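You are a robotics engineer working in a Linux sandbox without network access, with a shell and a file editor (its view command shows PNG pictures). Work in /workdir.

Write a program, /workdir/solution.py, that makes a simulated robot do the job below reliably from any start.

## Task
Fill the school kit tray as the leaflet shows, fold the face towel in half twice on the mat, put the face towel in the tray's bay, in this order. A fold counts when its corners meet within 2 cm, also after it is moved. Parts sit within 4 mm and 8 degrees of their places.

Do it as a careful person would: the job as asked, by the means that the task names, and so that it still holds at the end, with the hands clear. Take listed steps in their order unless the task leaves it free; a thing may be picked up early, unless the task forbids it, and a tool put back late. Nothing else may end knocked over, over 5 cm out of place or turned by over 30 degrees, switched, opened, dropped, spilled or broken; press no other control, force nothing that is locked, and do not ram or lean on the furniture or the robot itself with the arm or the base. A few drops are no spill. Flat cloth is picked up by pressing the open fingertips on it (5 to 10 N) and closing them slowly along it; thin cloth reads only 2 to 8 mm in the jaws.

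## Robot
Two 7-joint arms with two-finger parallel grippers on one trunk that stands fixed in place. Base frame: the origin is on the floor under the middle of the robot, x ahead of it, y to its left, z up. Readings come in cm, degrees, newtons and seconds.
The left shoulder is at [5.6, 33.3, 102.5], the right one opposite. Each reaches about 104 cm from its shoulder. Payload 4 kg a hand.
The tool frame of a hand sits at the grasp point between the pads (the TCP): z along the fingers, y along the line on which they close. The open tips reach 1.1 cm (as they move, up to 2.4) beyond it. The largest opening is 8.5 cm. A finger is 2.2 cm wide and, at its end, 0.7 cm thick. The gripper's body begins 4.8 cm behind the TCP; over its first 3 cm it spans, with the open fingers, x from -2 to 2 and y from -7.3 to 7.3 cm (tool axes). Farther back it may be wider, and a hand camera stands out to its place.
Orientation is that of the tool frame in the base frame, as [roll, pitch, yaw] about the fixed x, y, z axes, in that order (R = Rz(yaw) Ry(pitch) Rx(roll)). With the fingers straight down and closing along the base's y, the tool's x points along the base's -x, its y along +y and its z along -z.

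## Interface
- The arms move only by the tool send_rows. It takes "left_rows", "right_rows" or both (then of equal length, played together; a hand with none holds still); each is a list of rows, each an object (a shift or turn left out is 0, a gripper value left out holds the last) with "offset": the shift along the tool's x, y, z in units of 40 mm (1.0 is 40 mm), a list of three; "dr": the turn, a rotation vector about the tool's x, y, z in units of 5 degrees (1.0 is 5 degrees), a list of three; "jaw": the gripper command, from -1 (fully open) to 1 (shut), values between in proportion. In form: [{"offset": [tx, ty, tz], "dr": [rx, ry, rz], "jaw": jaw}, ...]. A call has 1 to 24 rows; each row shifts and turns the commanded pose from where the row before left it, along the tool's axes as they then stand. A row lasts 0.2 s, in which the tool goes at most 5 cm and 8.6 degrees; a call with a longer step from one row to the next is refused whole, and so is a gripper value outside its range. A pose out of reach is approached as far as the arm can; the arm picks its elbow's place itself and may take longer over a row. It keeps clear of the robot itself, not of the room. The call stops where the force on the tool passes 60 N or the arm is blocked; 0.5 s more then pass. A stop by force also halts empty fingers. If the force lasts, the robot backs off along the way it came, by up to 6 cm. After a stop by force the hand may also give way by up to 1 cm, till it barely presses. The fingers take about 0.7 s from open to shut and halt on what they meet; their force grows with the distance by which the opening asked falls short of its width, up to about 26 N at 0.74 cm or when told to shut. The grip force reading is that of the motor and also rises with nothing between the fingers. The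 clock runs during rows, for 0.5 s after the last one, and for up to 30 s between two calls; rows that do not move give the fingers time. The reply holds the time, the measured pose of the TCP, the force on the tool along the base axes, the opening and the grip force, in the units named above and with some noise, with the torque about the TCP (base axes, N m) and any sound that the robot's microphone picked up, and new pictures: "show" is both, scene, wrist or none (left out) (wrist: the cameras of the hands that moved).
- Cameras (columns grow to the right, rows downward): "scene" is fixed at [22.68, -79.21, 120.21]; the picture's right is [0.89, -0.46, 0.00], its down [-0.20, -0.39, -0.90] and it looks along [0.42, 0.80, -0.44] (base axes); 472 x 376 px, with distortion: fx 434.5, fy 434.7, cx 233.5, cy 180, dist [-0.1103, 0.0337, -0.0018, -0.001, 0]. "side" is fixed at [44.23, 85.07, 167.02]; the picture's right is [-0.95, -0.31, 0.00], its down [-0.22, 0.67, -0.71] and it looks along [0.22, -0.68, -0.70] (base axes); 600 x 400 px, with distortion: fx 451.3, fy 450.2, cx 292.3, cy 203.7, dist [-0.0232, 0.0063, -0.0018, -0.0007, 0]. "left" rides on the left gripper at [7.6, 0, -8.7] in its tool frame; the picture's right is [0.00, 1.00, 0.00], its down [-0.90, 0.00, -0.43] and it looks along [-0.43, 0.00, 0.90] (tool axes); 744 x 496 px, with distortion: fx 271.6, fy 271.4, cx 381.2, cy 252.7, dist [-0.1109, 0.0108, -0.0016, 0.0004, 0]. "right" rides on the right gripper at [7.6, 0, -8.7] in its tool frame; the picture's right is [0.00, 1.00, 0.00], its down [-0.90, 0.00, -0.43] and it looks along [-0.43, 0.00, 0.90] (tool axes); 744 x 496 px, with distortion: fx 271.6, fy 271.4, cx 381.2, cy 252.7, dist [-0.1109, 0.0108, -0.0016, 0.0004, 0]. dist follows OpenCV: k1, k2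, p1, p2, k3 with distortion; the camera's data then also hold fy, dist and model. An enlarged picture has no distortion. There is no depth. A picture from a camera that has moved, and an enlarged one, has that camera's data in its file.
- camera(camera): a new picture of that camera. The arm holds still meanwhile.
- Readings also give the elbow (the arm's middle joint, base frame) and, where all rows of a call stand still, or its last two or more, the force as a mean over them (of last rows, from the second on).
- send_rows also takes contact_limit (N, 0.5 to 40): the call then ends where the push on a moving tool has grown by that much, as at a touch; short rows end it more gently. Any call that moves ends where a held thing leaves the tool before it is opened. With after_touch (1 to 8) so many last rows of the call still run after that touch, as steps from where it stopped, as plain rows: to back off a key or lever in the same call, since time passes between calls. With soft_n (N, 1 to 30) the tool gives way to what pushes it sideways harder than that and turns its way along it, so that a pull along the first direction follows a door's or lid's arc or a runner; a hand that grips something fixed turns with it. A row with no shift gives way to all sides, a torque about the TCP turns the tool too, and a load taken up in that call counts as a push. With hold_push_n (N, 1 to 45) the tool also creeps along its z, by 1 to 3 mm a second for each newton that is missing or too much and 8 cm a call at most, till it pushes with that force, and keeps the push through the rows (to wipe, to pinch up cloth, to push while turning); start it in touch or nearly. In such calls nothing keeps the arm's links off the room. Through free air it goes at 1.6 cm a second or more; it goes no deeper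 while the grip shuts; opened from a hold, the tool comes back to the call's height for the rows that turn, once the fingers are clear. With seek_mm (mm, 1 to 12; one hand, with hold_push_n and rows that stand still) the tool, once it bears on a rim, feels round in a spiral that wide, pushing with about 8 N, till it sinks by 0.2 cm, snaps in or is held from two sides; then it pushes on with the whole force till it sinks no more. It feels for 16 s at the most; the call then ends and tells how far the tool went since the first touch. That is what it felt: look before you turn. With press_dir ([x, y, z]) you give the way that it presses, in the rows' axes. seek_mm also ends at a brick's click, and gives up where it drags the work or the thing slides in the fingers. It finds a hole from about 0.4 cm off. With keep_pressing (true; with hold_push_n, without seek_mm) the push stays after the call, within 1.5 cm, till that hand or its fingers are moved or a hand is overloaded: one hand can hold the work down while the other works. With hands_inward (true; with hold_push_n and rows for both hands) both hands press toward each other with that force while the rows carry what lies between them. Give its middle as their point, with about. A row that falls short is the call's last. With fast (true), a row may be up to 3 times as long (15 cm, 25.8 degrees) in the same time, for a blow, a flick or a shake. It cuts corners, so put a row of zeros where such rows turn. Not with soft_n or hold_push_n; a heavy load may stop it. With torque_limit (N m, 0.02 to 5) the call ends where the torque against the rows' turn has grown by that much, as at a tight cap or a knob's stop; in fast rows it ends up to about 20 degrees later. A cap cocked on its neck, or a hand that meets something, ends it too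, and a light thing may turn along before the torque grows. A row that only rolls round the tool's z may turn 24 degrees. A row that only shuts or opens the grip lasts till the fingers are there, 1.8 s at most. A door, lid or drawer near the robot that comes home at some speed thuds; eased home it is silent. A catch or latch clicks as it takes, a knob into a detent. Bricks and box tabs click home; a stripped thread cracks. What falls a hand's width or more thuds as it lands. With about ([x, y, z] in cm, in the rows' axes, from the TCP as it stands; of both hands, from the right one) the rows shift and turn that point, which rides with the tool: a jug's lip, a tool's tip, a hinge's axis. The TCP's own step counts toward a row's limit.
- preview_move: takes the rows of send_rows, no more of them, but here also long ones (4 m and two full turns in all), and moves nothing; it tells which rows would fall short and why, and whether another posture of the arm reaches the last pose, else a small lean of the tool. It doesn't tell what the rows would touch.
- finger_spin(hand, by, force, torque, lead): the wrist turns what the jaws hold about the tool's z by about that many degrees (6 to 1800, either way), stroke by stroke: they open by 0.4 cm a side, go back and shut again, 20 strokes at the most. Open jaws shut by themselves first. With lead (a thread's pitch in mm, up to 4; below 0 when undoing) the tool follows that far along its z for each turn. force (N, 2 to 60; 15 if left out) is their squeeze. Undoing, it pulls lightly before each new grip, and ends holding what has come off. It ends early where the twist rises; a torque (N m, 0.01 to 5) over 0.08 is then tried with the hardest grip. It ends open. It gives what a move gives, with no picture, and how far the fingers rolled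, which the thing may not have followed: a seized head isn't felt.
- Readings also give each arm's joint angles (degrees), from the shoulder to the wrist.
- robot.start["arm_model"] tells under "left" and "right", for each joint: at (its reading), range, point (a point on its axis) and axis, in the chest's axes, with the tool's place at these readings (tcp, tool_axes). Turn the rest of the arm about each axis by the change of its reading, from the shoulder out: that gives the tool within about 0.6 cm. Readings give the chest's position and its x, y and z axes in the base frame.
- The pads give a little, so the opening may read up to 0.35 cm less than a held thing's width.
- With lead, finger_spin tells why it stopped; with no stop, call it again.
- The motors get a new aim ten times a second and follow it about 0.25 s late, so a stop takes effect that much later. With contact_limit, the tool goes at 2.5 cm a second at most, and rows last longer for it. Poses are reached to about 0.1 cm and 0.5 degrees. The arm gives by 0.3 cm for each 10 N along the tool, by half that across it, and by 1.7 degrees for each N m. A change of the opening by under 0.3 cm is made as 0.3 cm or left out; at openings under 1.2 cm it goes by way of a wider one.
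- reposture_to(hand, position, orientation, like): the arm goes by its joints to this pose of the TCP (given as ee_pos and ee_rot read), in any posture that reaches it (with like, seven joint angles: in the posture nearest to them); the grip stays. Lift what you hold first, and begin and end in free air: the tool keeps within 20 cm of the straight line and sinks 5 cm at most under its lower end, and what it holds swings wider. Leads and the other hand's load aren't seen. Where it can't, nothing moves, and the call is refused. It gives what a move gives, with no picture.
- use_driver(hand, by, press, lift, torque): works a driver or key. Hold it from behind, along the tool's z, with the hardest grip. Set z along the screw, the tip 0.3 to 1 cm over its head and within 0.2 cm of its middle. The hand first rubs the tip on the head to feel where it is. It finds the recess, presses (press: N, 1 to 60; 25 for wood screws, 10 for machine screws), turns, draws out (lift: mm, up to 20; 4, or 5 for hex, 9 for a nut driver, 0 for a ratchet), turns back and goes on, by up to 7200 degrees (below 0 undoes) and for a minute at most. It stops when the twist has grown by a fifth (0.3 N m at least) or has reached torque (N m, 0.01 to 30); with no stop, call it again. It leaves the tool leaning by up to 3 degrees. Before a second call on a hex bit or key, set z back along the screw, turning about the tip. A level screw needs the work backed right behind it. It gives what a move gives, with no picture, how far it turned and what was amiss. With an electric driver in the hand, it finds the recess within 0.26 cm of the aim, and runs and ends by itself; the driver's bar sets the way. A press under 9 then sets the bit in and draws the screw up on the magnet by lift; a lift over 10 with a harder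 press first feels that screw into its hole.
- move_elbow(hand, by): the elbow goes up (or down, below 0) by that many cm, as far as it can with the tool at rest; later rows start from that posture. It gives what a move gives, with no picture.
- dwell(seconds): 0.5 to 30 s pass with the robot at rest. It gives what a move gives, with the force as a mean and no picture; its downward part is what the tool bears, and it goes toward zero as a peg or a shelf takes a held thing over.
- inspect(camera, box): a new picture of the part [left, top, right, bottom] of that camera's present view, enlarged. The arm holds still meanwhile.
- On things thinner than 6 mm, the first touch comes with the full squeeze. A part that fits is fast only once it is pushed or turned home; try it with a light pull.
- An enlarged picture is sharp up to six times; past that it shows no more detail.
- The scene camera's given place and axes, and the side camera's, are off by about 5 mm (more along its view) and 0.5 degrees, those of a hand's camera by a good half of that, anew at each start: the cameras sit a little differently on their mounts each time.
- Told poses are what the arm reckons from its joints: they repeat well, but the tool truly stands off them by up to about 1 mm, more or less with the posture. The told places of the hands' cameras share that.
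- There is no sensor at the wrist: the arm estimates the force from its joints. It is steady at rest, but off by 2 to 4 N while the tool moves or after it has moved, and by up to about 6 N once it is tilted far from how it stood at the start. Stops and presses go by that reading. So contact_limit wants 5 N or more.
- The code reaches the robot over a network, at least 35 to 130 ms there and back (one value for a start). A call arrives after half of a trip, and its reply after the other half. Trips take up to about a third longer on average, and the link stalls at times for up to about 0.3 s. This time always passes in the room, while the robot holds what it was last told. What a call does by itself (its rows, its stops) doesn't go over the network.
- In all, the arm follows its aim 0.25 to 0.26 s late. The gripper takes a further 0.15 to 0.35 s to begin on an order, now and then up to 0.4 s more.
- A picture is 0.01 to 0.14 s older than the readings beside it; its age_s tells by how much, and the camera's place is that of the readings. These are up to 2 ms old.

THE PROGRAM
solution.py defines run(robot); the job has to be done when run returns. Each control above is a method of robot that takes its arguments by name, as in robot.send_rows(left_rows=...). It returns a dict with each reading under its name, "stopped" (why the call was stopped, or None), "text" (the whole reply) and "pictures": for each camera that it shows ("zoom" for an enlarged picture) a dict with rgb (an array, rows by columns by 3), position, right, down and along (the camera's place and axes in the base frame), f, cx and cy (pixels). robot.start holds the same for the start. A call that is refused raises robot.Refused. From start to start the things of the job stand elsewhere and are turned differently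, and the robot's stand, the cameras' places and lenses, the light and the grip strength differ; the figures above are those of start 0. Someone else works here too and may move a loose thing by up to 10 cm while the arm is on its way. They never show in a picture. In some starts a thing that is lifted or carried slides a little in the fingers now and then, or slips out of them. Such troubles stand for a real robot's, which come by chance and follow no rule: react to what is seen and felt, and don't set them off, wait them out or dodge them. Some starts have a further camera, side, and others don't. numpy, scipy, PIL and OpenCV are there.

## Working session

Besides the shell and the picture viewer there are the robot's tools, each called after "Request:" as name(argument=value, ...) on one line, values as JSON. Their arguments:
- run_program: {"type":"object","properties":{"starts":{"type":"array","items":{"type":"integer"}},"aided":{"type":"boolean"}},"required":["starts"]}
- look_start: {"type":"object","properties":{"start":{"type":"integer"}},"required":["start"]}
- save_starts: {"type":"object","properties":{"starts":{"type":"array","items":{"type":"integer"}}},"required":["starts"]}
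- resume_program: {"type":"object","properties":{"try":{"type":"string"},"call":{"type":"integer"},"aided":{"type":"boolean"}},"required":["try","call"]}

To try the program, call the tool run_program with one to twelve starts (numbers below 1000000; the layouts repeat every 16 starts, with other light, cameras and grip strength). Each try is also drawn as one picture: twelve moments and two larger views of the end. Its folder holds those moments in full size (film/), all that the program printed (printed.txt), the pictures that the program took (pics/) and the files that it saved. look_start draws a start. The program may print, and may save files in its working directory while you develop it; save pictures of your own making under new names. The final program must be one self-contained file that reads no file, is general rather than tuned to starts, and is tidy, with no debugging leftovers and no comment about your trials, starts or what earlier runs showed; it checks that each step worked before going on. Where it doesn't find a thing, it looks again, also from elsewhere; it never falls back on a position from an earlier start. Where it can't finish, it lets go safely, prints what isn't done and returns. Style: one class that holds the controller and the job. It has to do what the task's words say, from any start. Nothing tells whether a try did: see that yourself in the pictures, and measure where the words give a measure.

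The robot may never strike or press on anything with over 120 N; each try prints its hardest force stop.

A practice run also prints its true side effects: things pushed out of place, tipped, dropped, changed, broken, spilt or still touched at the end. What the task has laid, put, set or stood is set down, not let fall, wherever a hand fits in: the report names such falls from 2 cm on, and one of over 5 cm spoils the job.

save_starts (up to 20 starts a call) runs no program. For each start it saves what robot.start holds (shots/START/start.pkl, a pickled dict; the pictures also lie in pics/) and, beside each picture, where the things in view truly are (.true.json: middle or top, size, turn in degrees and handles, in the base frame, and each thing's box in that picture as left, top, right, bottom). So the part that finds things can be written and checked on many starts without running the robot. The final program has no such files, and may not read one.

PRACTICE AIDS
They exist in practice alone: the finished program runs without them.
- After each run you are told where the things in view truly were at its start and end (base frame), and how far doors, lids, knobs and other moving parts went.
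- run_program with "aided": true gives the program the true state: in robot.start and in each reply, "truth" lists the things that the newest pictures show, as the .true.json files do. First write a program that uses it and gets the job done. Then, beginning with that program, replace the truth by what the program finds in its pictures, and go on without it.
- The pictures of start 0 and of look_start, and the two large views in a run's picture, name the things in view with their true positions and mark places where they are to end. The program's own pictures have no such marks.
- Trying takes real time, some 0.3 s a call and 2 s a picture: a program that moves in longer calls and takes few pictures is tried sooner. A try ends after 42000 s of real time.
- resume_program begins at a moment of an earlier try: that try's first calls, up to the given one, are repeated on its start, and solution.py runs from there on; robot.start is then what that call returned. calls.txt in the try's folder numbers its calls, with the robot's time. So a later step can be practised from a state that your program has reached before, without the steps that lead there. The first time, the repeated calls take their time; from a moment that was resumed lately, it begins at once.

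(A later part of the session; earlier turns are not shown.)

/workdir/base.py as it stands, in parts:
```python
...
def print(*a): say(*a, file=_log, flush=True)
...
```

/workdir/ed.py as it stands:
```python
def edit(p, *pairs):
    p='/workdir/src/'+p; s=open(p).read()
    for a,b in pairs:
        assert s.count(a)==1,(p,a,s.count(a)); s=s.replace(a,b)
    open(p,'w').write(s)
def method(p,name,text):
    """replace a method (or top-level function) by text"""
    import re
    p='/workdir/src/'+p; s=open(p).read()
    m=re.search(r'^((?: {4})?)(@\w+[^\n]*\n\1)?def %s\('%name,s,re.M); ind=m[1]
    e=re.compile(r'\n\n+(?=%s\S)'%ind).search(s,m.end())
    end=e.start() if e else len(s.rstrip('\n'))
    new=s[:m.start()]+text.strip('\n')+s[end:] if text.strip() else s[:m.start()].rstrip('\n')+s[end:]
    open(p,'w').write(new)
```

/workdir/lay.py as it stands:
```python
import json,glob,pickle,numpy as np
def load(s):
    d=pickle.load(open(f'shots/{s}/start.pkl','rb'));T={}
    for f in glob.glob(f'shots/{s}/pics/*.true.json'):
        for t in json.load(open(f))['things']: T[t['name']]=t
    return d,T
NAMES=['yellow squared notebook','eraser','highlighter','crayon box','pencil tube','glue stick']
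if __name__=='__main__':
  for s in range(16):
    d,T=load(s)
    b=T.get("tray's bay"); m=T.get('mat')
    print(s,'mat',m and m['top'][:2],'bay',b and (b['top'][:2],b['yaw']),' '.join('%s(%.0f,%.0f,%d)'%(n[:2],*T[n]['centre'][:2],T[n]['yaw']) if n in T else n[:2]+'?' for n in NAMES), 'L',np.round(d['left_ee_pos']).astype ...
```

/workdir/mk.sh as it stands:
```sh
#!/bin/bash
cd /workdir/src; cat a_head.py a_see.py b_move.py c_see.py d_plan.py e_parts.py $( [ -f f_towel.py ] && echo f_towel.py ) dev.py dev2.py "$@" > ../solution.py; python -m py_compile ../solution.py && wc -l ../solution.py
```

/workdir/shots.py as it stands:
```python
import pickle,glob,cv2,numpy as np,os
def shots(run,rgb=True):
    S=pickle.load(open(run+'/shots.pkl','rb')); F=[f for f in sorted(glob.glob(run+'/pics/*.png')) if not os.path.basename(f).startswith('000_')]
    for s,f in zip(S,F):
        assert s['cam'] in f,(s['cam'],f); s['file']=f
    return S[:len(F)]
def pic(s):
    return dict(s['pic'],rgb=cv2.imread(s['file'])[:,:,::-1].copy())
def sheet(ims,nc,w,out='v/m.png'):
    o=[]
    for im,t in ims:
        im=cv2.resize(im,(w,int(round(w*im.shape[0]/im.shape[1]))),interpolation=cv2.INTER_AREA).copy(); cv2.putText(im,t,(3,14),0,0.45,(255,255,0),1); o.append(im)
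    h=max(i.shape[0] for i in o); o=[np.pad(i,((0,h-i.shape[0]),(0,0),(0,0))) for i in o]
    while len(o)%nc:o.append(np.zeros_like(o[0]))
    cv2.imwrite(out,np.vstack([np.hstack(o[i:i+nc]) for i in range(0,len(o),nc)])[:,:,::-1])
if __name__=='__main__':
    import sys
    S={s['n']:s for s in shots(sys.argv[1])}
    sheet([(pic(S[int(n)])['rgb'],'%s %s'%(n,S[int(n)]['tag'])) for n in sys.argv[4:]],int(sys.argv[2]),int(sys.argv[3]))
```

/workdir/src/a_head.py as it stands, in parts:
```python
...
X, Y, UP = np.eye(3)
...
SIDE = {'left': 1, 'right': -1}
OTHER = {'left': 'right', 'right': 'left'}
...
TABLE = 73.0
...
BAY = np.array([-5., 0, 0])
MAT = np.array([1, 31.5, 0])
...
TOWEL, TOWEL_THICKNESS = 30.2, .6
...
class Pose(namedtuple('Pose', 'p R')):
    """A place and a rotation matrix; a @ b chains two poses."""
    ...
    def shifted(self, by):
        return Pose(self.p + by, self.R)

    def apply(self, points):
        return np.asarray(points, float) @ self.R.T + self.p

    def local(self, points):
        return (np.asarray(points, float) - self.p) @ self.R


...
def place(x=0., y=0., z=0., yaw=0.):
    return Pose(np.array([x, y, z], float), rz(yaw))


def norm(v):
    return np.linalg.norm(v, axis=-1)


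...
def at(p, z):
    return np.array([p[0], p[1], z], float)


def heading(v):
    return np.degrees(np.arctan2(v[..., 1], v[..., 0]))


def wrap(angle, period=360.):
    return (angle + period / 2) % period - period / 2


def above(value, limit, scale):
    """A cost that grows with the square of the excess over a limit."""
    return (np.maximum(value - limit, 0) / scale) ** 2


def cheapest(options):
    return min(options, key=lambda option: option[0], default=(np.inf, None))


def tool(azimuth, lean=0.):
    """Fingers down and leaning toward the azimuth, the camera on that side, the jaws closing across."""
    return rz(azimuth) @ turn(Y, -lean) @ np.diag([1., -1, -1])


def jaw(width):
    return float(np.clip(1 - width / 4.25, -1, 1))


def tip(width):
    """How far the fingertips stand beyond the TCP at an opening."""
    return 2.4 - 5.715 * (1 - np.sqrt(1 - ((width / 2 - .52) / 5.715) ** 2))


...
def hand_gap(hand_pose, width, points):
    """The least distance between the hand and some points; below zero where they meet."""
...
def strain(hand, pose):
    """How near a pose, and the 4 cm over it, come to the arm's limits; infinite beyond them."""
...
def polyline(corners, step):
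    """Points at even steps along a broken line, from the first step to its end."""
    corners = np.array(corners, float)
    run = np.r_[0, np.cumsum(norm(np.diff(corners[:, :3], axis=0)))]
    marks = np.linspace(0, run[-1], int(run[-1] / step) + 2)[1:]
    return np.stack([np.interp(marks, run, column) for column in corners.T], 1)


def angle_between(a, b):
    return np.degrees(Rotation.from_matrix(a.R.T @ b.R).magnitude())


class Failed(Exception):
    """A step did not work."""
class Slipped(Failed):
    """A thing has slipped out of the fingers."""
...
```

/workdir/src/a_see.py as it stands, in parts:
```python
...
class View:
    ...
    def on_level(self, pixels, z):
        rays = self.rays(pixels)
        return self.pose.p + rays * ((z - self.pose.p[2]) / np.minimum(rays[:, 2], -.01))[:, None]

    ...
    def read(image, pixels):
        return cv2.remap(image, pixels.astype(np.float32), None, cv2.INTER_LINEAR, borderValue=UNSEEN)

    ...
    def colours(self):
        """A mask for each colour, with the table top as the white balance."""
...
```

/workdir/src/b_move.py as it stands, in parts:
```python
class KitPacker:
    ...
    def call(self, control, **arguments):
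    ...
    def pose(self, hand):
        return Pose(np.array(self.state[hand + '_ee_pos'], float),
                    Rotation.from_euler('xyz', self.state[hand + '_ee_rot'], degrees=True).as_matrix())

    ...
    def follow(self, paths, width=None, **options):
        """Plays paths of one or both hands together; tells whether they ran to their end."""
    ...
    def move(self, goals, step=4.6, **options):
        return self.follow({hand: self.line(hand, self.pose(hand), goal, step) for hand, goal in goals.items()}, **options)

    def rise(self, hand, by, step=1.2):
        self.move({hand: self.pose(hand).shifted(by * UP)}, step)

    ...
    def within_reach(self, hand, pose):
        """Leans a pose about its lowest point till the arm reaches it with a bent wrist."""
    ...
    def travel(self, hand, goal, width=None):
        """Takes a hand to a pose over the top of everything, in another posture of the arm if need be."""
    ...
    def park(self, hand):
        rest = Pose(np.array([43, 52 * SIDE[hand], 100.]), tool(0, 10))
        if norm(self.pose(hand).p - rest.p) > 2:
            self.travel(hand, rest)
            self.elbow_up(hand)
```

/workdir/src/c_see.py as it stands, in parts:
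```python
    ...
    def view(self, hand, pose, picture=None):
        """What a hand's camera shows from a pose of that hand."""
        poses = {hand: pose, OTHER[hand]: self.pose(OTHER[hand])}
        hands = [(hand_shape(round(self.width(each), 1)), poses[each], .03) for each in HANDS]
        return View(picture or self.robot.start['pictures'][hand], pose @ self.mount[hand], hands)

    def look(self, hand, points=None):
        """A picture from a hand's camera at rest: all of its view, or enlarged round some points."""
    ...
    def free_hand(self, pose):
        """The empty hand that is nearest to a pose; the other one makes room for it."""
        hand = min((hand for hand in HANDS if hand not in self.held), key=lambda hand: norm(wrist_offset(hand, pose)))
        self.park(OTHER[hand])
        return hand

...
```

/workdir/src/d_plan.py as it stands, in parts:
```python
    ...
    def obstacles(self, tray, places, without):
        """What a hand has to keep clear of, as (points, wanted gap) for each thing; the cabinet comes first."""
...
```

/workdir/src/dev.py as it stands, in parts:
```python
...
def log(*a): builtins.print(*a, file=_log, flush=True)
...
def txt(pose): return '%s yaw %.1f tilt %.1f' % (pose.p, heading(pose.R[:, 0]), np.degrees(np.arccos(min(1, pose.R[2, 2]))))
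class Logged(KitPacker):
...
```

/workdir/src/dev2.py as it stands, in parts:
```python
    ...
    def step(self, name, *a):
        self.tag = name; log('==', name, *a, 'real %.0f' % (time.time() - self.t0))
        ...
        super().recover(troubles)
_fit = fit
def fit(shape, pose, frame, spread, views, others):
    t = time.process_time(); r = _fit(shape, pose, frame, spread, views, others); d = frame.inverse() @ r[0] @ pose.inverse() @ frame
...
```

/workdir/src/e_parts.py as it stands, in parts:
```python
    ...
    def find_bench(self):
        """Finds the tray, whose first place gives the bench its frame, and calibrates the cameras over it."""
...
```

```bash
cd /workdir; ls runs | cut -c1-3 | uniq -c | tr '\n' ' '; echo; for d in runs/013_*; do echo $d $(cat $d/printed.txt | tail -1 | cut -c1-100); grep -E "(f2|pinched|laid|end) towel" $d/log.txt | cut -c1-150 | sed 's/^/    /'; done 2>/dev/null | head -70
```

```text
      1 002       1 003       1 004       1 005       1 006       4 007       8 009       8 010      12 011      12 012      12 013       1 014       1 015      12 016       1 017       4 018 
runs/013_start101 O wipe 0 f1 [ 2.6 -2.4 0.6] [-1.1 -1.3 0.9] T 2 1 571
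    24 f2 towel [[72.3, -4.5, 74.3], [70.5, -5.1, 74.0], [71.7, -3.8, 73.3], [69.6, -4.8, 75.0]] 76.7 0.27
    28 pinched towel [[73.1, -1.2, 75.2], [71.2, -1.4, 74.0], [71.5, -6.1, 73.3], [70.7, -1.4, 75.3]] 78.1 0.25
    33 laid towel [[70.4, -21.9, 75.4], [68.9, -23.1, 74.2], [64.7, -8.2, 73.3], [68.4, -23.2, 75.7]] 81.5 0.25
    37 end towel [[71.4, -26.2, 74.5], [69.1, -27.1, 73.7], [64.9, -8.3, 73.3], [69.6, -26.9, 75.3]] 81.4 0.28
runs/013_start117 O wipe 0 f1 [ 2.8 -2.8 0.2] [-0.9 -1.3 0.9] T 3 1 638
    25 f2 towel [[72.5, -4.9, 74.0], [70.6, -5.3, 74.0], [71.5, -4.1, 73.3], [69.5, -5.1, 75.0]] 76.8 0.27
    29 pinched towel [[70.2, -1.0, 73.3], [68.9, -2.1, 73.4], [69.9, -1.0, 73.3], [68.5, -2.5, 75.4]] 78.1 0.21
    34 laid towel [[68.6, -22.7, 74.0], [67.4, -23.9, 74.1], [68.2, -22.6, 73.9], [67.1, -24.4, 76.2]] 78.9 0.22
    38 end towel [[72.5, -26.2, 73.7], [69.1, -25.2, 73.7], [68.6, -23.3, 73.7], [70.9, -27.1, 74.8]] 77.1 0.26
runs/013_start133 O wipe 0 f1 [0.1 0.1 0.8] [0.6 1.2 0.5] T 0 2 575
    26 f2 towel [[71.5, 22.5, 74.0], [71.0, 23.3, 75.1], [70.7, 21.8, 75.4], [71.3, 22.3, 73.4]] 77.7 0.27
    30 pinched towel [[71.8, 20.4, 74.0], [71.1, 21.0, 75.4], [70.8, 19.7, 75.5], [71.7, 20.1, 73.4]] 79.1 0.19
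    32 laid towel [[71.6, -12.9, 74.0], [70.6, -12.7, 75.2], [70.5, -13.9, 75.5], [71.5, -13.2, 73.4]] 79.3 0.17
    36 end towel [[71.2, -12.2, 74.0], [70.3, -12.0, 74.9], [70.2, -13.2, 75.4], [71.1, -12.5, 73.4]] 78.8 0.21
runs/013_start149 O wipe 0 f1 [-0.8 0.5 0.7] [0.5 1.4 0.5] T 1 2 662
    25 f2 towel [[71.5, 23.9, 73.9], [71.4, 24.1, 75.1], [71.0, 22.7, 75.4], [72.3, 23.4, 73.5]] 77.8 0.28
    29 pinched towel [[71.3, 22.5, 74.0], [71.1, 22.5, 75.4], [70.7, 21.2, 75.5], [72.1, 22.0, 73.5]] 78.0 0.19
    32 laid towel [[71.6, -12.0, 76.7], [71.0, -11.9, 77.2], [70.8, -13.0, 77.0], [72.0, -11.7, 76.1]] 78.5 0.2
    36 end towel [[71.3, -12.2, 74.7], [70.8, -12.6, 75.4], [70.8, -14.0, 75.8], [71.7, -11.7, 74.4]] 78.8 0.22
runs/013_start165 O wipe 0 f1 [-5.7 -1.7 0.9] [-6.3 -1. 2.2] T 2 2 543
    25 f2 towel [[77.9, -2.2, 73.3], [71.4, -6.8, 73.9], [71.3, -5.0, 73.3], [74.8, -4.2, 74.6]] 76.3 0.32
    29 pinched towel [[78.4, -1.6, 74.9], [70.6, -8.7, 73.7], [70.7, -7.0, 73.3], [75.4, -1.8, 75.6]] 77.3 0.27
    34 laid towel [[74.0, -22.1, 75.2], [66.9, -5.4, 73.6], [66.0, -4.8, 73.7], [71.1, -22.9, 76.2]] 79.0 0.34
    38 end towel [[74.2, -23.8, 73.7], [66.9, -5.4, 73.6], [66.0, -4.8, 73.7], [71.3, -26.5, 73.8]] 78.9 0.38
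runs/013_start181 O wipe 0 f1 [ 2.1 -2.1 0.6] [-1. -1.2 1. ] T 3 2 530
    25 f2 towel [[72.6, -4.4, 74.3], [71.1, -4.9, 73.9], [72.1, -3.7, 73.3], [70.8, -4.4, 75.1]] 76.7 0.27
    29 pinched towel [[70.5, -1.3, 73.8], [69.5, -2.7, 73.8], [73.8, -4.7, 73.3], [69.6, -2.2, 75.2]] 77.3 0.24
    34 laid towel [[69.1, -23.6, 74.4], [68.1, -24.9, 74.4], [70.7, -9.5, 75.9], [68.2, -24.5, 75.9]] 80.8 0.25
    38 end towel [[72.1, -27.4, 73.7], [69.5, -27.3, 73.7], [70.7, -9.5, 75.9], [71.1, -27.0, 74.6]] 80.7 0.29
runs/013_start21 O wipe 0 f1 [-0.8 1.2 0.7] [0.2 1.4 0.9] T 1 0 578
    25 f2 towel [[71.5, 24.4, 73.8], [71.9, 24.3, 75.0], [71.9, 23.1, 75.4], [72.2, 23.3, 73.4]] 77.7 0.27
    29 pinched towel [[71.7, 22.2, 73.8], [72.2, 22.0, 75.2], [72.2, 20.8, 75.5], [72.6, 21.1, 73.4]] 77.9 0.21
    32 laid towel [[71.6, -12.2, 76.5], [71.6, -12.5, 77.1], [72.6, -13.8, 76.1], [72.1, -11.6, 77.9]] 78.4 0.21
    36 end towel [[71.5, -12.3, 75.8], [71.2, -12.6, 76.2], [72.5, -14.5, 75.6], [72.1, -11.7, 77.3]] 78.4 0.24
runs/013_start37 O wipe 0 f1 [ 2.6 -2.3 0.4] [-0.9 -1.2 1. ] T 2 0 540
    25 f2 towel [[72.8, -4.4, 74.2], [71.0, -5.0, 74.0], [71.9, -3.7, 73.3], [70.2, -4.7, 75.1]] 76.8 0.27
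    29 pinched towel [[73.1, -2.1, 74.6], [71.2, -3.8, 73.9], [71.6, -5.4, 73.4], [70.8, -2.3, 75.1]] 77.1 0.25
    34 laid towel [[71.7, -23.8, 74.9], [69.1, -24.0, 73.5], [68.5, -8.4, 73.4], [69.8, -24.4, 75.6]] 81.0 0.27
    38 end towel [[72.3, -26.2, 74.0], [69.1, -24.0, 73.7], [67.9, -7.7, 73.4], [70.2, -27.2, 74.7]] 80.3 0.3
runs/013_start5 O wipe 0 f1 [-0.5 1.1 0.6] [0.4 1.6 0.5] T 0 0 554
    26 f2 towel [[71.6, 25.3, 73.9], [71.9, 24.8, 75.2], [71.3, 23.7, 75.5], [72.1, 24.3, 73.4]] 77.9 0.28
    30 pinched towel [[71.3, 23.8, 73.9], [71.4, 23.4, 75.2], [70.8, 22.3, 75.5], [71.9, 22.8, 73.4]] 78.8 0.22
    33 laid towel [[69.7, -10.6, 73.9], [69.7, -11.1, 75.0], [69.2, -12.3, 75.4], [70.5, -11.5, 73.4]] 78.9 0.2
    37 end towel [[68.9, -9.8, 73.9], [68.7, -10.2, 75.0], [68.2, -11.3, 75.5], [69.6, -10.7, 73.4]] 78.2 0.23
runs/013_start53 O wipe 0 f1 [ 3.2 -3. -0.3] [-0.1 -1.1 0.3] T 3 0 655
    25 f2 towel [[72.9, -5.5, 74.5], [71.1, -6.3, 73.7], [71.4, -4.9, 73.3], [70.4, -5.5, 75.2]] 76.8 0.28
    29 pinched towel [[71.0, -2.6, 73.7], [69.9, -4.2, 73.6], [71.7, -5.2, 73.3], [70.0, -3.5, 78.5]] 78.5 0.25
    34 laid towel [[70.0, -24.1, 74.3], [68.9, -25.7, 74.1], [71.0, -10.0, 76.3], [69.0, -25.0, 79.1]] 80.5 0.26
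    38 end towel [[72.6, -27.6, 73.7], [69.9, -28.0, 73.7], [71.0, -9.9, 76.2], [71.3, -27.6, 75.4]] 80.2 0.28
runs/013_start69 O wipe 0 f1 [-0.5 0.3 0.7] [0.1 1.2 0.6] T 0 1 573
    25 f2 towel [[72.0, 23.8, 73.9], [72.0, 24.0, 75.1], [71.9, 22.7, 75.5], [72.5, 23.5, 73.4]] 77.8 0.27
    29 pinched towel [[72.1, 21.8, 73.9], [72.0, 22.0, 75.2], [72.0, 20.7, 75.5], [72.6, 21.5, 73.4]] 77.9 0.24
    32 laid towel [[70.9, -13.0, 77.5], [69.0, -12.8, 78.6], [69.7, -13.7, 78.7], [71.1, -11.6, 79.8]] 79.8 0.21
    36 end towel [[70.9, -13.3, 76.7], [69.0, -13.3, 77.8], [69.6, -13.9, 77.7], [71.0, -13.0, 79.1]] 79.1 0.23
runs/013_start85 O wipe 0 f1 [-0.9 1. 0.6] [0.1 1.5 0.6] T 1 1 600
    25 f2 towel [[71.6, 24.6, 73.9], [71.6, 24.3, 74.9], [71.6, 23.1, 75.4], [72.5, 23.6, 73.5]] 77.8 0.27
    29 pinched towel [[71.5, 22.9, 73.9], [71.4, 22.6, 75.0], [71.6, 21.5, 75.5], [72.5, 22.0, 73.5]] 77.9 0.23
    32 laid towel [[71.2, -11.7, 76.8], [70.5, -11.9, 77.3], [71.0, -12.6, 77.2], [72.1, -11.8, 75.8]] 78.5 0.23
    36 end towel [[71.1, -12.0, 76.1], [70.3, -12.0, 76.4], [71.0, -13.0, 76.5], [72.1, -12.0, 75.1]] 78.4 0.24
```

```bash
cd /workdir; ls runs/013_start85/pics runs/013_start85/film | tr '\n' ' '; python - <<'EOF'
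import glob,cv2
from shots import sheet
F=sorted(glob.glob('runs/013_start85/pics/*right.png'))[-4:]+sorted(glob.glob('runs/013_start85/film/*'))[-5:-1]
sheet([(cv2.imread(f)[:,:,::-1],f[-14:]) for f in F],4,480)
EOF
```

```text
runs/013_start85/film: 00_0s.png 01_10s.png 02_15s.png 03_21s.png 04_26s.png 05_32s.png 06_45s.png 07_51s.png 08_57s.png 09_62s.png 10_69s.png 11_69s.png  runs/013_start85/pics: 000_left.json 000_left.png 000_right.json 000_right.png 000_scene.json 000_scene.png 000_side.json 000_side.png 009_right.json 009_right.png 016_left.json 016_left.png 025_left.json 025_left.png 032_right.json 032_right.png 038_right.json 038_right.png 042_right.json 042_right.png 047_right.json 047_right.png 
```

View /workdir/v/m.png

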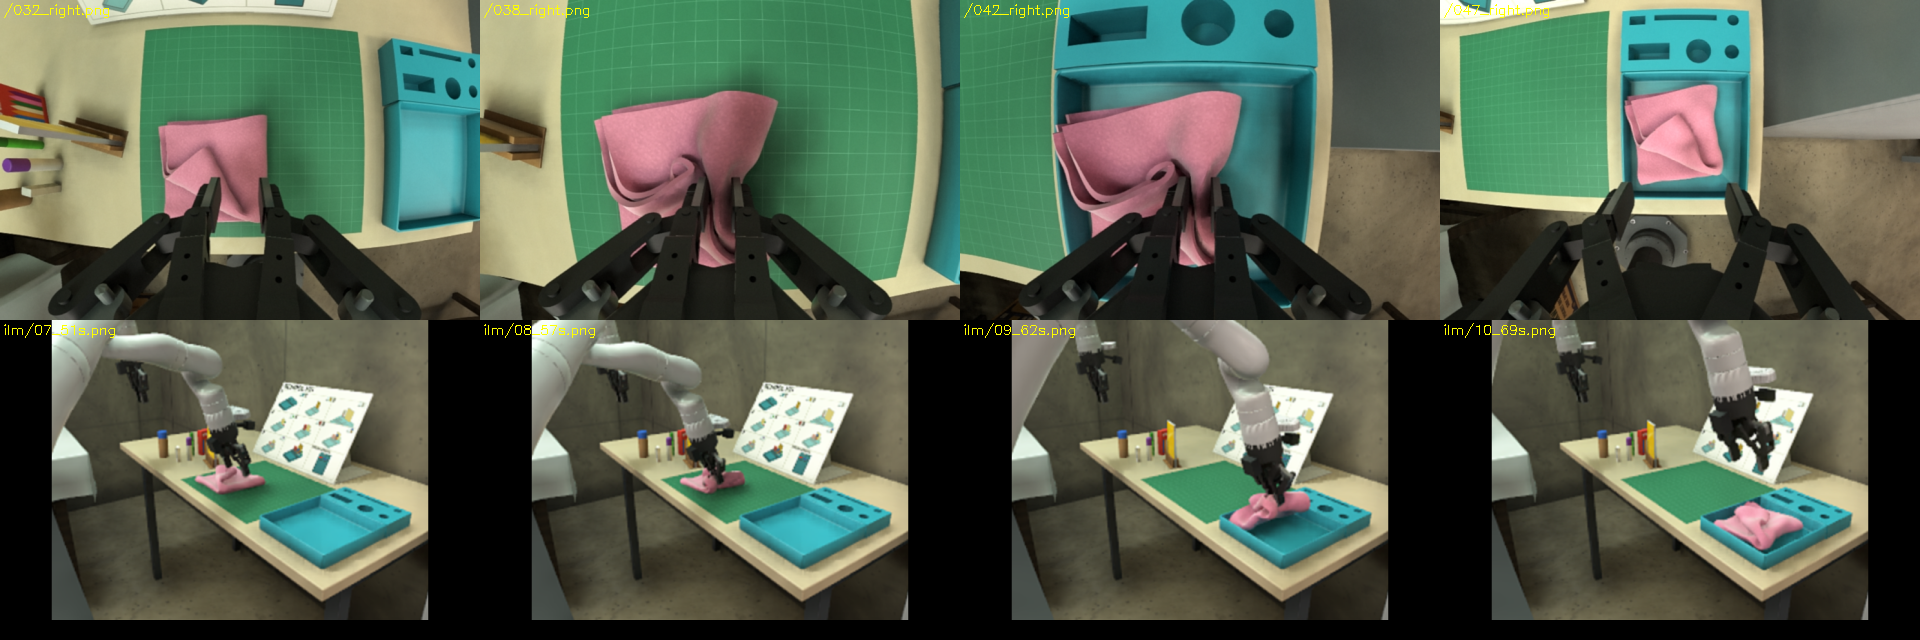

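```bash
cd /workdir; python - <<'EOF'
import glob,cv2
from shots import sheet
ims=[]
for s in (5,21,69,149):
    F=sorted(glob.glob('runs/013_start%d/pics/*right.png'%s))
    ims.append((cv2.imread(F[-4])[150:380,210:470,::-1],'%d f2'%s))
for s in (5,21,69,149):
    F=sorted(glob.glob('runs/013_start%d/pics/*left.png'%s))
    ims.append((cv2.imread(F[-1])[:,100:660,::-1],'%d half'%s))
sheet(ims,4,450)
EOF
for r in 011 012; do for d in runs/${r}_*; do echo $d $(cat $d/printed.txt | tail -1 | cut -c1-150); done; done
```

```text
runs/011_start101 f1 [-0.8 0.2 0.3] [0.5 0.5 0.7] | var 6 f2 [[-0.6, 1.2, -1.6], [0.4, 2.1, -0.7], [0.5, 1.4, -2.0]] T 1 [[0.3, 1.7, -1.1], [1.4, 3.0, -0.2], [5.0, 4.
runs/011_start117 f1 [-1.5 -0.7 0.1] [-0.4 0.5 1.6] | var 7 f2 [[-0.3, 1.5, -1.9], [0.0, 2.1, -1.2], [1.2, 2.2, -2.0]] T 1 [[-0.3, 1.2, -1.3], [0.6, 2.6, -0.7], [3.8
runs/011_start133 f1 [ 0.2 -1.1 0.7] [ 1.3 -0.1 1.5] | var 8 f2 [[0.7, -0.7, 1.4], [2.0, -1.4, 0.0], [1.7, -0.1, 0.8]] T 2 [[-1.3, -0.7, 0.9], [-0.5, -4.8, 0.0], [-0.
runs/011_start149 f1 [-0.2 -1.5 0.6] [ 1.2 -0.4 1.5] | var 9 f2 [[0.3, -1.5, 1.2], [0.6, -2.0, -0.4], [3.4, -4.3, 1.3]] T 2 [[-7.6, 8.3, 0.0], [-0.8, -0.8, 0.0], [-5.
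runs/011_start165 f1 [-1.3 -0.9 0.3] [-0.2 0.2 1.6] | var 10 f2 [[-1.4, 0.7, -1.7], [-1.0, 1.7, -1.0], [0.1, 1.6, -2.0]] T 2 [[0.1, 1.7, -1.3], [-0.2, 2.3, -0.8], [9
runs/011_start181 f1 [-0.8 -0.6 0.5] [ 0. -0.1 0.7] | var 11 f2 [[-0.5, 0.5, -1.4], [0.7, 1.9, -0.6], [0.4, 1.1, -1.9]] T 2 [[-0.2, 1.0, -2.3], [1.0, 1.8, -1.7], [3.
runs/011_start21 f1 [-1.1 -1.2 0.4] [ 0.3 -0.1 1.5] | var 1 f2 [[0.2, -2.4, 2.3], [0.6, -1.6, 0.1], [3.2, -2.1, 1.6]] T 0 [[-0.2, -8.5, -2.1], [1.2, 0.4, -0.7], [1.8
runs/011_start37 f1 [-1.3 -1.3 0.3] [ 1.2 -0.6 1.4] | var 2 f2 [[-0.7, 4.2, -1.7], [-0.5, 3.4, -1.0], [0.6, 5.6, -2.0]] T 0 [[-0.5, 4.9, -1.6], [-0.1, 3.6, -1.0], [1
runs/011_start5 f1 [ 0. -1.2 0.7] [ 0.6 -0.2 1.5] | var 0 f2 [[0.0, -0.7, 1.3], [0.9, -1.5, -0.3], [1.4, 0.4, 0.4]] T 0 [[-0.6, -1.0, 1.1], [0.5, -1.5, -0.5], [1.2
runs/011_start53 f1 [-0.7 -1.1 0.5] [ 1.3 -0.4 1.5] | var 3 f2 [[0.6, 1.3, -1.5], [0.6, 2.2, -0.9], [1.5, 2.5, -2.0]] T 0 [[1.3, 2.9, -1.5], [1.2, 3.1, -0.9], [2.4,
runs/011_start69 f1 [-0.5 -0.7 0.5] [1. 0.2 1.5] | var 4 f2 [[-2.9, -2.9, 1.0], [-5.9, -3.6, 0.0], [-7.6, -11.6, 2.3]] T 1 [[-13.0, -11.5, 3.9], [-15.0, -10.1, 2.1],
runs/011_start85 f1 [-1.8 -1.1 0. ] [0. 0. 1.5] | var 5 f2 [[0.0, -1.0, 1.7], [0.4, -1.0, -0.5], [3.0, -0.4, 0.5]] T 1 [[-1.8, -1.6, 0.0], [-0.3, -1.7, -0.4], [0.7,
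runs/012_start101 O wipe 1 f1 [-0.3 0.7 0.8] [0. 1.3 0.6] pos 5.5 T 3 604
runs/012_start117 U wipe 1 f1 [0.3 0.3 0.6] [-1.2 1.8 1.3] pos 5.5 T 0 712
runs/012_start133 O wipe 0 f1 [-0.2 0.3 0.7] [0.3 1. 0.6] pos 4 T 2 658
runs/012_start149 U wipe 0 f1 [0.2 0.8 0.6] [0.7 1.5 1.6] pos 4 T 3 625
runs/012_start165 O wipe 1 f1 [-0.2 0.7 0.8] [0.2 1.2 0.6] pos 4 T 0 678
runs/012_start181 U wipe 1 f1 [0.1 1.1 0.5] [-0.5 1.8 0.6] pos 4 T 1 695
runs/012_start21 U wipe 0 f1 [0.6 0.2 0.6] [0.2 1.2 1.3] pos 7.2 T 1 627
runs/012_start37 O wipe 1 f1 [0.4 0.1 1.1] [0.8 0.7 0.3] pos 7.2 T 2 650
runs/012_start5 O wipe 0 f1 [-0.3 0.9 0.7] [0.7 1.6 0.4] pos 7.2 T 0 698
runs/012_start53 U wipe 1 f1 [0.2 0.6 0.6] [2.1 1.1 1.2] pos 7.2 T 3 718
runs/012_start69 O wipe 0 f1 [-0.1 0.1 0.9] [-0.4 0.8 0.6] pos 5.5 T 1 606
runs/012_start85 U wipe 0 f1 [ 0.3 -0.1 0.6] [0.6 0.8 1.5] pos 5.5 T 2 615
```

View /workdir/v/m.png

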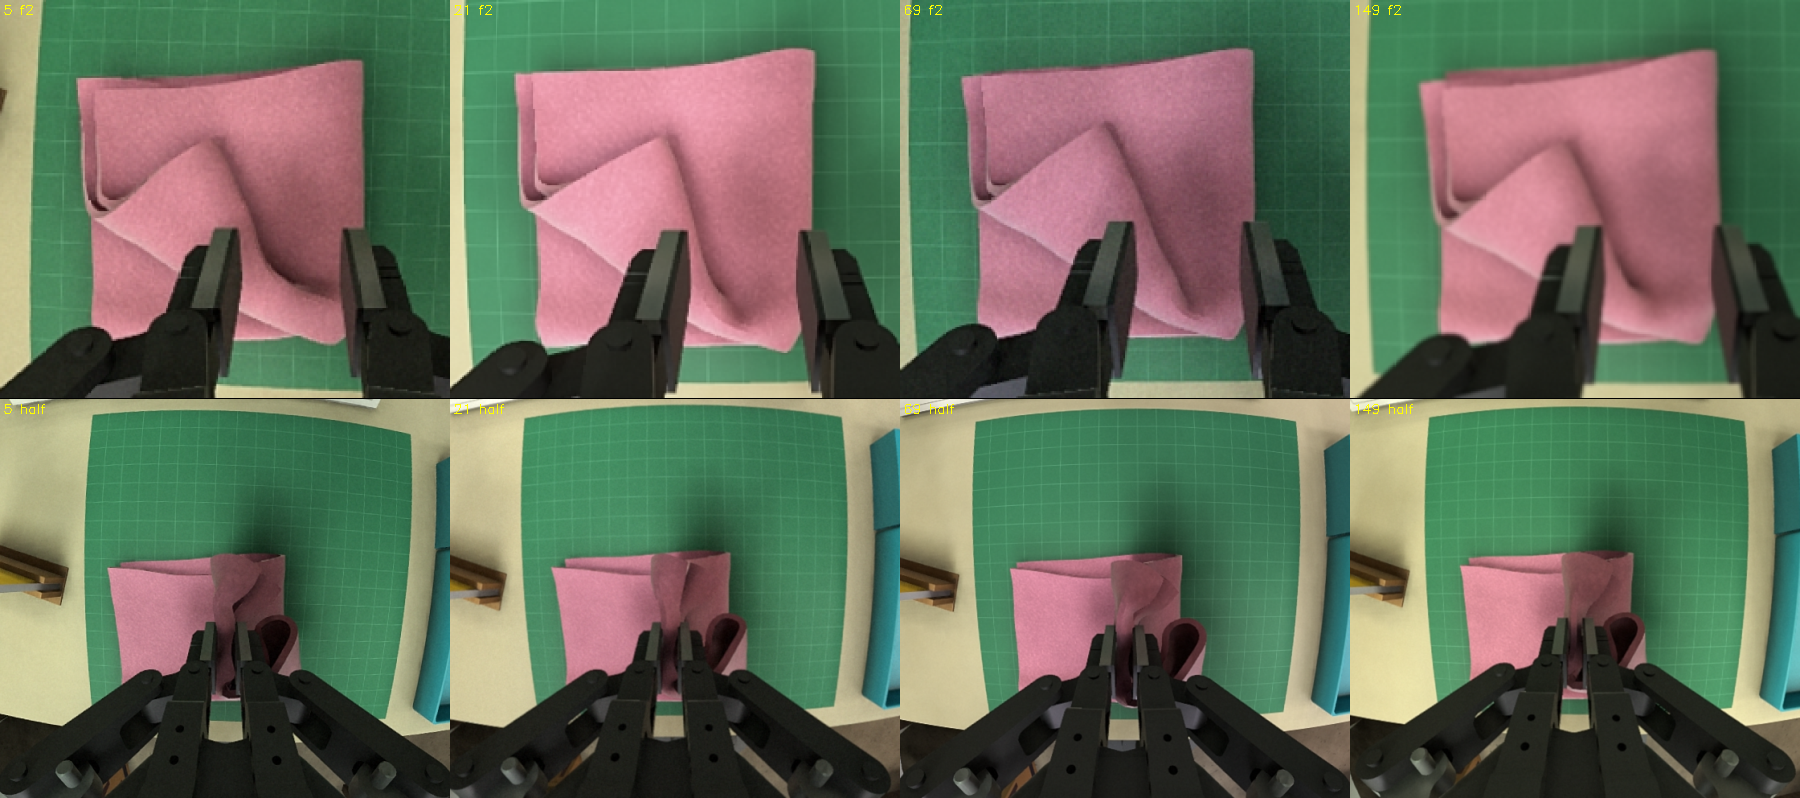

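```bash
cd /workdir; python - <<'EOF'
exec(open('src/a_head.py').read())
from lay import load
np.set_printoptions(precision=1,suppress=True,linewidth=200)
im=np.full((4*190,4*330,3),255,np.uint8)
for s in range(16):
    d,T=load(s); b=T["tray's bay"]; bench=place(*b['top'][:2],TABLE,b['yaw']+90)@place(5); mat=bench@place(*MAT)
    C=mat.local(T['face towel']['own_corners']); n=T['yellow squared notebook']; st=place(*n['centre'][:2],TABLE,n['yaw']+90)
    S=mat.local(st.apply([[-2.2,-5.3,0],[2.2,-5.3,0],[2.2,5.3,0],[-2.2,5.3,0]]))
    print(s,'towel c',C.mean(0)[:2],'yaw %.0f'%heading(C[2]+C[3]-C[0]-C[1]),'z',C[:,2],'stand c',S.mean(0)[:2],'min v %.1f at u %.1f'%(S[:,1].min(),S[S[:,1].argmin(),0]),'mat y %.1f'%mat.p[1])
EOF
```

```text
0 towel c [ 0.6 -3. ] yaw 5 z [0.3 0.4 0.3 0.6] stand c [ 3.7 21.2] min v 15.5 at u 4.6 mat y 0.5
1 towel c [ 0.3 -4. ] yaw 2 z [0.3 0.4 0.3 0.6] stand c [ 3.9 22.1] min v 16.5 at u 4.9 mat y -4.5
2 towel c [-2.1  2. ] yaw 1 z [0.3 0.4 0.3 1. ] stand c [13.5 21.8] min v 16.4 at u 11.6 mat y 43.9
3 towel c [-0. -2.] yaw -8 z [0.3 0.4 0.3 0.6] stand c [13.1 24.3] min v 18.6 at u 12.3 mat y -4.5
4 towel c [-1.2 -1.6] yaw 7 z [0.3 0.4 0.3 0.6] stand c [ 2.2 30.8] min v 25.1 at u 1.8 mat y 5.5
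5 towel c [-0.8 -2. ] yaw -1 z [0.3 0.4 0.3 0.6] stand c [-1.2 25.7] min v 20.0 at u -0.8 mat y 10.5
6 towel c [1.8 1.2] yaw -2 z [0.3 0.4 0.3 0.6] stand c [-2.5 22. ] min v 16.2 at u -2.7 mat y 43.9
7 towel c [-1.3 -1.9] yaw 6 z [0.3 0.4 0.3 0.6] stand c [ 8.5 25.1] min v 19.6 at u 9.9 mat y 43.9
8 towel c [-0.9 -2. ] yaw 11 z [0.3 0.4 0.6 0.6] stand c [ 0.  22.9] min v 17.3 at u -1.4 mat y 0.5
9 towel c [ 3.2 -0.6] yaw 4 z [0.3 0.4 0.3 0.6] stand c [14.7 29.1] min v 23.6 at u 13.1 mat y 43.9
10 towel c [-1.4 -2.7] yaw -5 z [0.3 0.4 0.3 0.6] stand c [ 5.8 24.9] min v 19.2 at u 5.8 mat y -4.5
11 towel c [ 1.6 -0. ] yaw 2 z [0.3 0.4 2.  1.1] stand c [-0.7 23.4] min v 17.8 at u -2.0 mat y 0.5
12 towel c [-1.4  2.8] yaw 2 z [0.3 0.4 0.3 0.6] stand c [ 4.3 25.4] min v 19.7 at u 4.1 mat y 0.5
13 towel c [-2.7 -0.6] yaw -0 z [0.3 0.4 0.3 0.6] stand c [ 3.8 30.2] min v 24.5 at u 4.6 mat y 5.5
14 towel c [ 2.2 -2.5] yaw 1 z [0.3 0.4 0.3 0.6] stand c [ 7.7 27.3] min v 21.6 at u 8.0 mat y 5.5
15 towel c [0.9 3.5] yaw 2 z [0.3 0.4 0.3 0.6] stand c [ 0.5 29.2] min v 23.8 at u -1.3 mat y 0.5
```

```bash
cd /workdir; cat > src/f_towel.py <<'EOF'

    # ------------------------------------------------------------------ folding the towel

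    @staticmethod
    def outline(view, height):
        """The towel's outline in a view, taken to lie at a height over the table."""
        mask = cv2.morphologyEx(view.colours['pink'].astype(np.uint8), cv2.MORPH_OPEN, np.ones((2, 2)), anchor=(0, 0))
        contours = cv2.findContours(mask, cv2.RETR_EXTERNAL, cv2.CHAIN_APPROX_NONE)[0]
        if not contours or cv2.contourArea(max(contours, key=cv2.contourArea)) < 800:
            raise Failed('the towel is not to be seen')
        return view.on_level(max(contours, key=cv2.contourArea)[:, 0].astype(float), TABLE + height) - height * UP

    def see_towel(self, around, height):
        """Looks down on the towel; returns its outline, and the pose and size of the oblong round it, turned nearly as `around`."""
        back = self.bench.R[:, 0] * max(abs(around.R[:, 0] @ self.bench.R[:, 0]) * 16, 16)
        over = Pose(at(around.p - back, TABLE + 25), self.bench.R @ tool(0, 28))
        hand = self.free_hand(over)
        self.travel(hand, self.within_reach(hand, over), width=8.5)
        outline = self.outline(self.look(hand), height)
        (x, y), _, angle = cv2.minAreaRect(outline[:, :2].astype(np.float32))
        cloth = place(x, y, TABLE, heading(around.R[:, 0]) + wrap(angle - heading(around.R[:, 0]), 90))
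        return outline, cloth, np.ptp(cloth.local(outline), axis=0)[:2]

    @staticmethod
    def corner(outline, frame, x, y):
        return outline[(outline @ frame.R @ [x, y, 0]).argmax()]

    def see_corner(self, hand, frame, x, y, expected, height):
        """Finds a corner of the towel from where a hand stands; x and y tell which one in a frame."""
        outline = self.outline(self.look(hand), height)
        near = outline[norm(outline - expected) < 7]
        if not len(near) or norm(self.corner(near, frame, x, y) - expected) > 5:
            raise Failed('the towel is not where it was')
        return self.corner(near, frame, x, y)

    def stance(self, hand, frame, points, lean, sides=(-90, 90)):
        """The best tool axes, within a frame, for carrying cloth along its x through some points: (cost, axes)."""
        things = self.obstacles(self.tray, self.places, None)
        options = []
        for side in sides:
            poses = [fingertips(point, frame.R @ tool(side, lean), 0) for point in points]
            cost = sum(strain(hand, pose) + sum(above(-hand_gap(pose, 3., thing), -1, .3) for thing, _ in things) for pose in poses)
            options.append((cost + lean / 8, tool(side, lean)))
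        return cheapest(options)

    def pinch(self, spots, width, layers, force=7):
        """Presses open fingertips on the towel and closes them along it; spots are the poses of the touch."""
        for height in (3, 0):
            self.move({hand: fingertips(spot.p + (layers * .55 + height) * UP, spot.R, width) for hand, spot in spots.items()}, width=width)
        rows = [{}] * 3 + [{'jaw': jaw(opening)} for opening in np.linspace(width, 0, 5)[1:]]
        down = -next(iter(spots.values())).R[2]
        self.call('send_rows', **{hand + '_rows': rows for hand in spots}, hold_push_n=force, press_dir=down.tolist())
        self.check_pinch(spots, layers)

    def check_pinch(self, hands, layers):
        if min(map(self.width, hands)) < .15 * layers:
            raise Slipped('the towel is not in the fingers')

    def carry(self, holds, corners, step=1.8):
        """Moves pinched cloth along a broken line of (x, y, z, yaw); holds are the fingertips' poses in the moving frame."""
        frames = [place(*values) for values in polyline(corners, step)]
        paths = {hand: [self.within_reach(hand, fingertips(*(frame @ hold), 0)) for frame in frames] for hand, hold in holds.items()}
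        if not self.follow(paths):
            raise Failed('the arms cannot carry the towel there')

    def release(self, hands, width):
        self.call('send_rows', **{hand + '_rows': [{'jaw': jaw(width)}] for hand in hands})
        self.move({hand: self.within_reach(hand, self.pose(hand).shifted(5 * UP)) for hand in hands}, 1.4)

    def first_fold(self):
        """Lays one edge of the open towel on the opposite one, a hand at each corner; returns the frame of the second fold."""
        mat = self.bench @ place(*MAT)
        outline, cloth, size = self.see_towel(mat, .45)
        if np.abs(size - TOWEL - .8).max() > 2.5:
            raise Failed('the towel does not lie open')
        span, options = TOWEL / 2 - P['iv'] + P['slack'], []
        for frame, lean in itertools.product((cloth, cloth @ place(yaw=90)), (10, 20, 28, 35)):
            sides = {hand: SIDE[hand] * np.sign(frame.R[1, 1]) for hand in HANDS}
            top = frame.local(mat.p)[0] - 20
            stances = {hand: self.stance(hand, frame, frame.apply([[-13.5, side * span, 0], [top, side * span, 13], [top + 17, side * span, 4]]), lean)
                       for hand, side in sides.items()}
            options.append((sum(cost for cost, _ in stances.values()), (frame, sides, top, {hand: R for hand, (_, R) in stances.items()})))
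        cost, (frame, sides, top, axes) = cheapest(options)
        if cost == np.inf:
            raise Failed('the hands do not reach the towel')
        onward = -np.sign(frame.local(self.tray.apply(BAY))[1] - frame.local(mat.p)[1])

        corners = {hand: self.corner(outline, frame, -1, side) for hand, side in sides.items()}
        for hand in HANDS:
            self.travel(hand, self.within_reach(hand, fingertips(corners[hand] + 9 * UP, frame.R @ axes[hand], 4.5)), width=4.5)
        seen = {hand: self.see_corner(hand, frame, -1, side, corners[hand], .5) for hand, side in sides.items()}
        if max(norm(seen[hand] - corners[hand]) for hand in HANDS) > 1.5:
            raise Failed('the towel is not where it was')
        edge = between(seen, sides)
        self.pinch({hand: Pose(seen[hand] + edge.R @ [P['iu'], -side * P['iv'], 0], edge.R @ axes[hand]) for hand, side in sides.items()}, 4.5, 1)

        holds = {hand: Pose(side * span * Y, axes[hand]) for hand, side in sides.items()}
        frame = Pose(frame.p, edge.R)
        start = frame.local(edge.p) + P['iu'] * X
        aside = start[1] + np.clip(frame.local(self.bench.apply(MAT - 1.5 * Y))[1] - start[1], -2, 2) * P['steer']
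        self.carry(holds, way(frame, start + .2 * UP, start + [-1, 0, 5], (top, aside, 13), (top + 5, aside, 13), (top + 9, aside, 10)))
        self.check_pinch(HANDS, 1)
        seen = {hand: self.see_corner(hand, frame, 1, side, frame.apply([top + 21, aside + side * TOWEL / 2, 0]), .6) for hand, side in sides.items()}
        end = between(seen, sides) @ place(-P['short1'], onward * P['shift'])
        holds = {hand: Pose(side * (span - P['slack2']) * Y, axes[hand]) for hand, side in sides.items()}
        self.carry(holds, way(frame, (top + 9, aside, 10)) + way(end, (-4, 0, 6.5), (-1.5, 0, 4), (0, 0, 1.5)), 1.4)
        self.check_pinch(HANDS, 1)
        self.release(HANDS, 3.)
        return end @ place(-3.5, 0, 0, 90 * onward), -onward

    def second_fold(self, around, open_side):
        """Lays one end of the halved towel on the other, holding the middle of that end; returns the folded towel's pose."""
        outline, frame, size = self.see_towel(around, 1.)
        if np.abs(size - [TOWEL + 1.5, TOWEL / 2 + .5]).max() > 2.5:
            raise Failed('the first fold is not true')
        across = -open_side * P['pos']
        start, end = (self.corner(outline, frame, x, open_side) for x in (-1, 1))
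        points = [start + frame.R @ [2, across, 0], frame.p + 12 * UP, end + frame.R @ [-4, across, 3]]
        _, (hand, axes) = cheapest((cost, (hand, axes)) for hand in HANDS for lean in (20, 28, 35)
                                   for cost, axes in [self.stance(hand, frame, points, lean)])
        self.park(OTHER[hand])
        self.travel(hand, self.within_reach(hand, fingertips(points[0] + 10 * UP, frame.R @ axes, 4.5)), width=4.5)
        seen = self.see_corner(hand, frame, -1, open_side, start, .6)
        if norm(seen - start) > 1.5:
            raise Failed('the towel is not where it was')
        spot = Pose(seen, frame.R) @ place(P['ins'], across)
        self.pinch({hand: spot @ Pose(np.zeros(3), axes)}, 4.5, 2)

        holds = {hand: Pose(np.zeros(3), axes)}
        self.carry(holds, way(spot, (0, 0, .5), (.5, 0, 5), (6, 0, 10.5), (12, 0, 12), (15, 0, 10)))
        self.check_pinch(holds, 2)
        end = Pose(self.see_corner(hand, frame, 1, open_side, end, 1.1), frame.R) @ place(-P['short2'], across + open_side * P['skew'])
        self.carry(holds, way(spot, (15, 0, 10)) + way(end, (-3.5, 0, 7), (-1.2, 0, 4.5), (0, 0, 2.5)), 1.4)
        self.check_pinch(holds, 2)
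        self.release(holds, 3.5)
        return end @ place(-4)

    def stow(self, around):
        """Takes the folded towel by its last fold and draws it into the bay."""
        outline, frame, size = self.see_towel(around, 1.8)
        if np.abs(size - TOWEL / 2 - .8).max() > 2.5:
            raise Failed('the second fold is not true')
        width = P['w3']
        spot = frame @ place(width / 2 - P['off3'] - size[0] / 2)
        bay = self.tray @ place(*BAY, 90)
        _, (hand, axes) = cheapest((cost + self.stance(hand, bay, [bay.apply([-5, 0, 2])], lean, (side,))[0], (hand, axes))
                                   for hand in HANDS for lean in (20, 28, 35) for side in (-90, 90)
                                   for cost, axes in [self.stance(hand, frame, [spot.p], lean, (side,))])
        self.park(OTHER[hand])
        self.travel(hand, self.within_reach(hand, fingertips(spot.p + 8 * UP, frame.R @ axes, width)), width=width)
        self.pinch({hand: spot @ Pose(np.zeros(3), axes)}, width, 4, 10)

        holds, hi, x = {hand: Pose(np.zeros(3), axes)}, P['hi'], P['x3']
        self.carry(holds, way(spot, (0, 0, 1), (-1.5, 0, hi)) + way(bay, (14, 0, hi), (4, 0, hi), (x + 2.5, 0, 5), (x + .7, 0, 2.5), (x, 0, 1.8)), 1.6)
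        self.check_pinch(holds, 4)
        self.mark('laid', hand)
        if P['jog']:
            self.carry(holds, way(bay, (x, 0, 1.8), (x + P['jog'], 0, 1.8)), .7)
            self.mark('jogged', hand)
        self.move({hand: self.pose(hand).shifted(bay.R @ [-P['rel'], 0, .6])}, .6, width=P['wrel'])
        self.rise(hand, 6, 1.5)
        return bay
EOF
python - <<'EOF'
from ed import *
edit('a_head.py',('''def angle_between(''','''def way(frame, *points):
    """Points given in a level frame, as (x, y, z, yaw) in the base frame."""
    return [(*frame.apply(point), heading(frame.R[:, 0])) for point in points]


def between(corners, sides):
    """The frame in the middle of an edge: its y runs from the corner on side -1 to that on side 1."""
    along = sum(sides[hand] * corners[hand] for hand in HANDS)
    return place(*sum(corners.values()) / 2, heading(along) - 90)


def fingertips(point, R, width):
    """The pose of a hand whose rounded fingertips rest on a point."""
    return Pose(point + .5 * UP - (tip(width) - .5) * R[:, 2] + .6 * np.clip(4 * R[2, 0], -1, 1) * R[:, 0], R)


def angle_between('''))
edit('f_towel.py',("        frames = [place(*values) for values in polyline(corners, step)]\n","        corners = np.array(corners)\n        corners[:, 3] = np.unwrap(corners[:, 3], period=360)\n        frames = [place(*values) for values in polyline(corners, step)]\n"))
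s=open('src/dev2.py').read()
s=s.replace("_fit = fit\n",'''    def mark(self, tag, hand=None):
        if hand: self.tag = tag; self.call('camera', camera=hand)
        t = self.known.get('face towel')
        if not t: return
        C = np.array(t['own_corners']); sp = norm(C[:, None, :2] - C[None, :, :2]).max()
        log('TOWEL', tag, C.tolist(), t['top_z'], t['lies_open'], 'spread %.1f' % sp); self.marks[tag] = C; return sp
    marks = {}
    def see_towel(self, around, height):
        self.step('see towel'); r = super().see_towel(around, height); log('   cloth', txt(r[1]), r[2]); self.mark('seen%.1f' % height); return r
    def see_corner(self, hand, frame, x, y, expected, height):
        self.tag = 'corner'; r = super().see_corner(hand, frame, x, y, expected, height); t = self.known.get('face towel')
        if t:
            d = (r - np.array(t['own_corners'])) @ frame.R; log('   CORNER', hand, x, y, 'vs expected', (r - expected) @ frame.R, 'vs truth', *[(i, d[i, :2]) for i in range(4) if norm(d[i, :2]) < 4])
        return r
    def stance(self, *a):
        r = super().stance(*a); return r
P = dict(iv=1.2, iu=1.6, slack=.1, slack2=0, steer=1, short1=4.2, shift=1.2, pos=7.4, ins=2.3, short2=4., skew=0, w3=8.4, off3=.5, hi=9, x3=-4.2, jog=0, rel=1.2, wrel=5.5)
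_fit = fit
''')
open('src/dev2.py','w').write(s)
EOF
cat > src/x4.py <<'EOF'
def run(robot):
    import traceback
    b = Logged(robot); rng = np.random.default_rng(int(abs(robot.start['pictures']['scene']['position'][0]) * 100))
    P['jog'] = rng.choice([0, 3.]); log('P', P)
    try:
        b.find_bench()
        around, side = b.first_fold()
        around = b.second_fold(around, side)
        bay = b.stow(around)
        b.see_towel(bay, 2.2)
    except Exception as e:
        log(traceback.format_exc()); print('ERROR', repr(e))
    print('jog', P['jog'], *['%s %.1f' % (k, norm(C[:, None, :2] - C[None, :, :2]).max()) for k, C in list(b.marks.items())[2:]], 'real', round(time.time() - b.t0))
EOF
./mk.sh x4.py
```

```text
1603 ../solution.py
```

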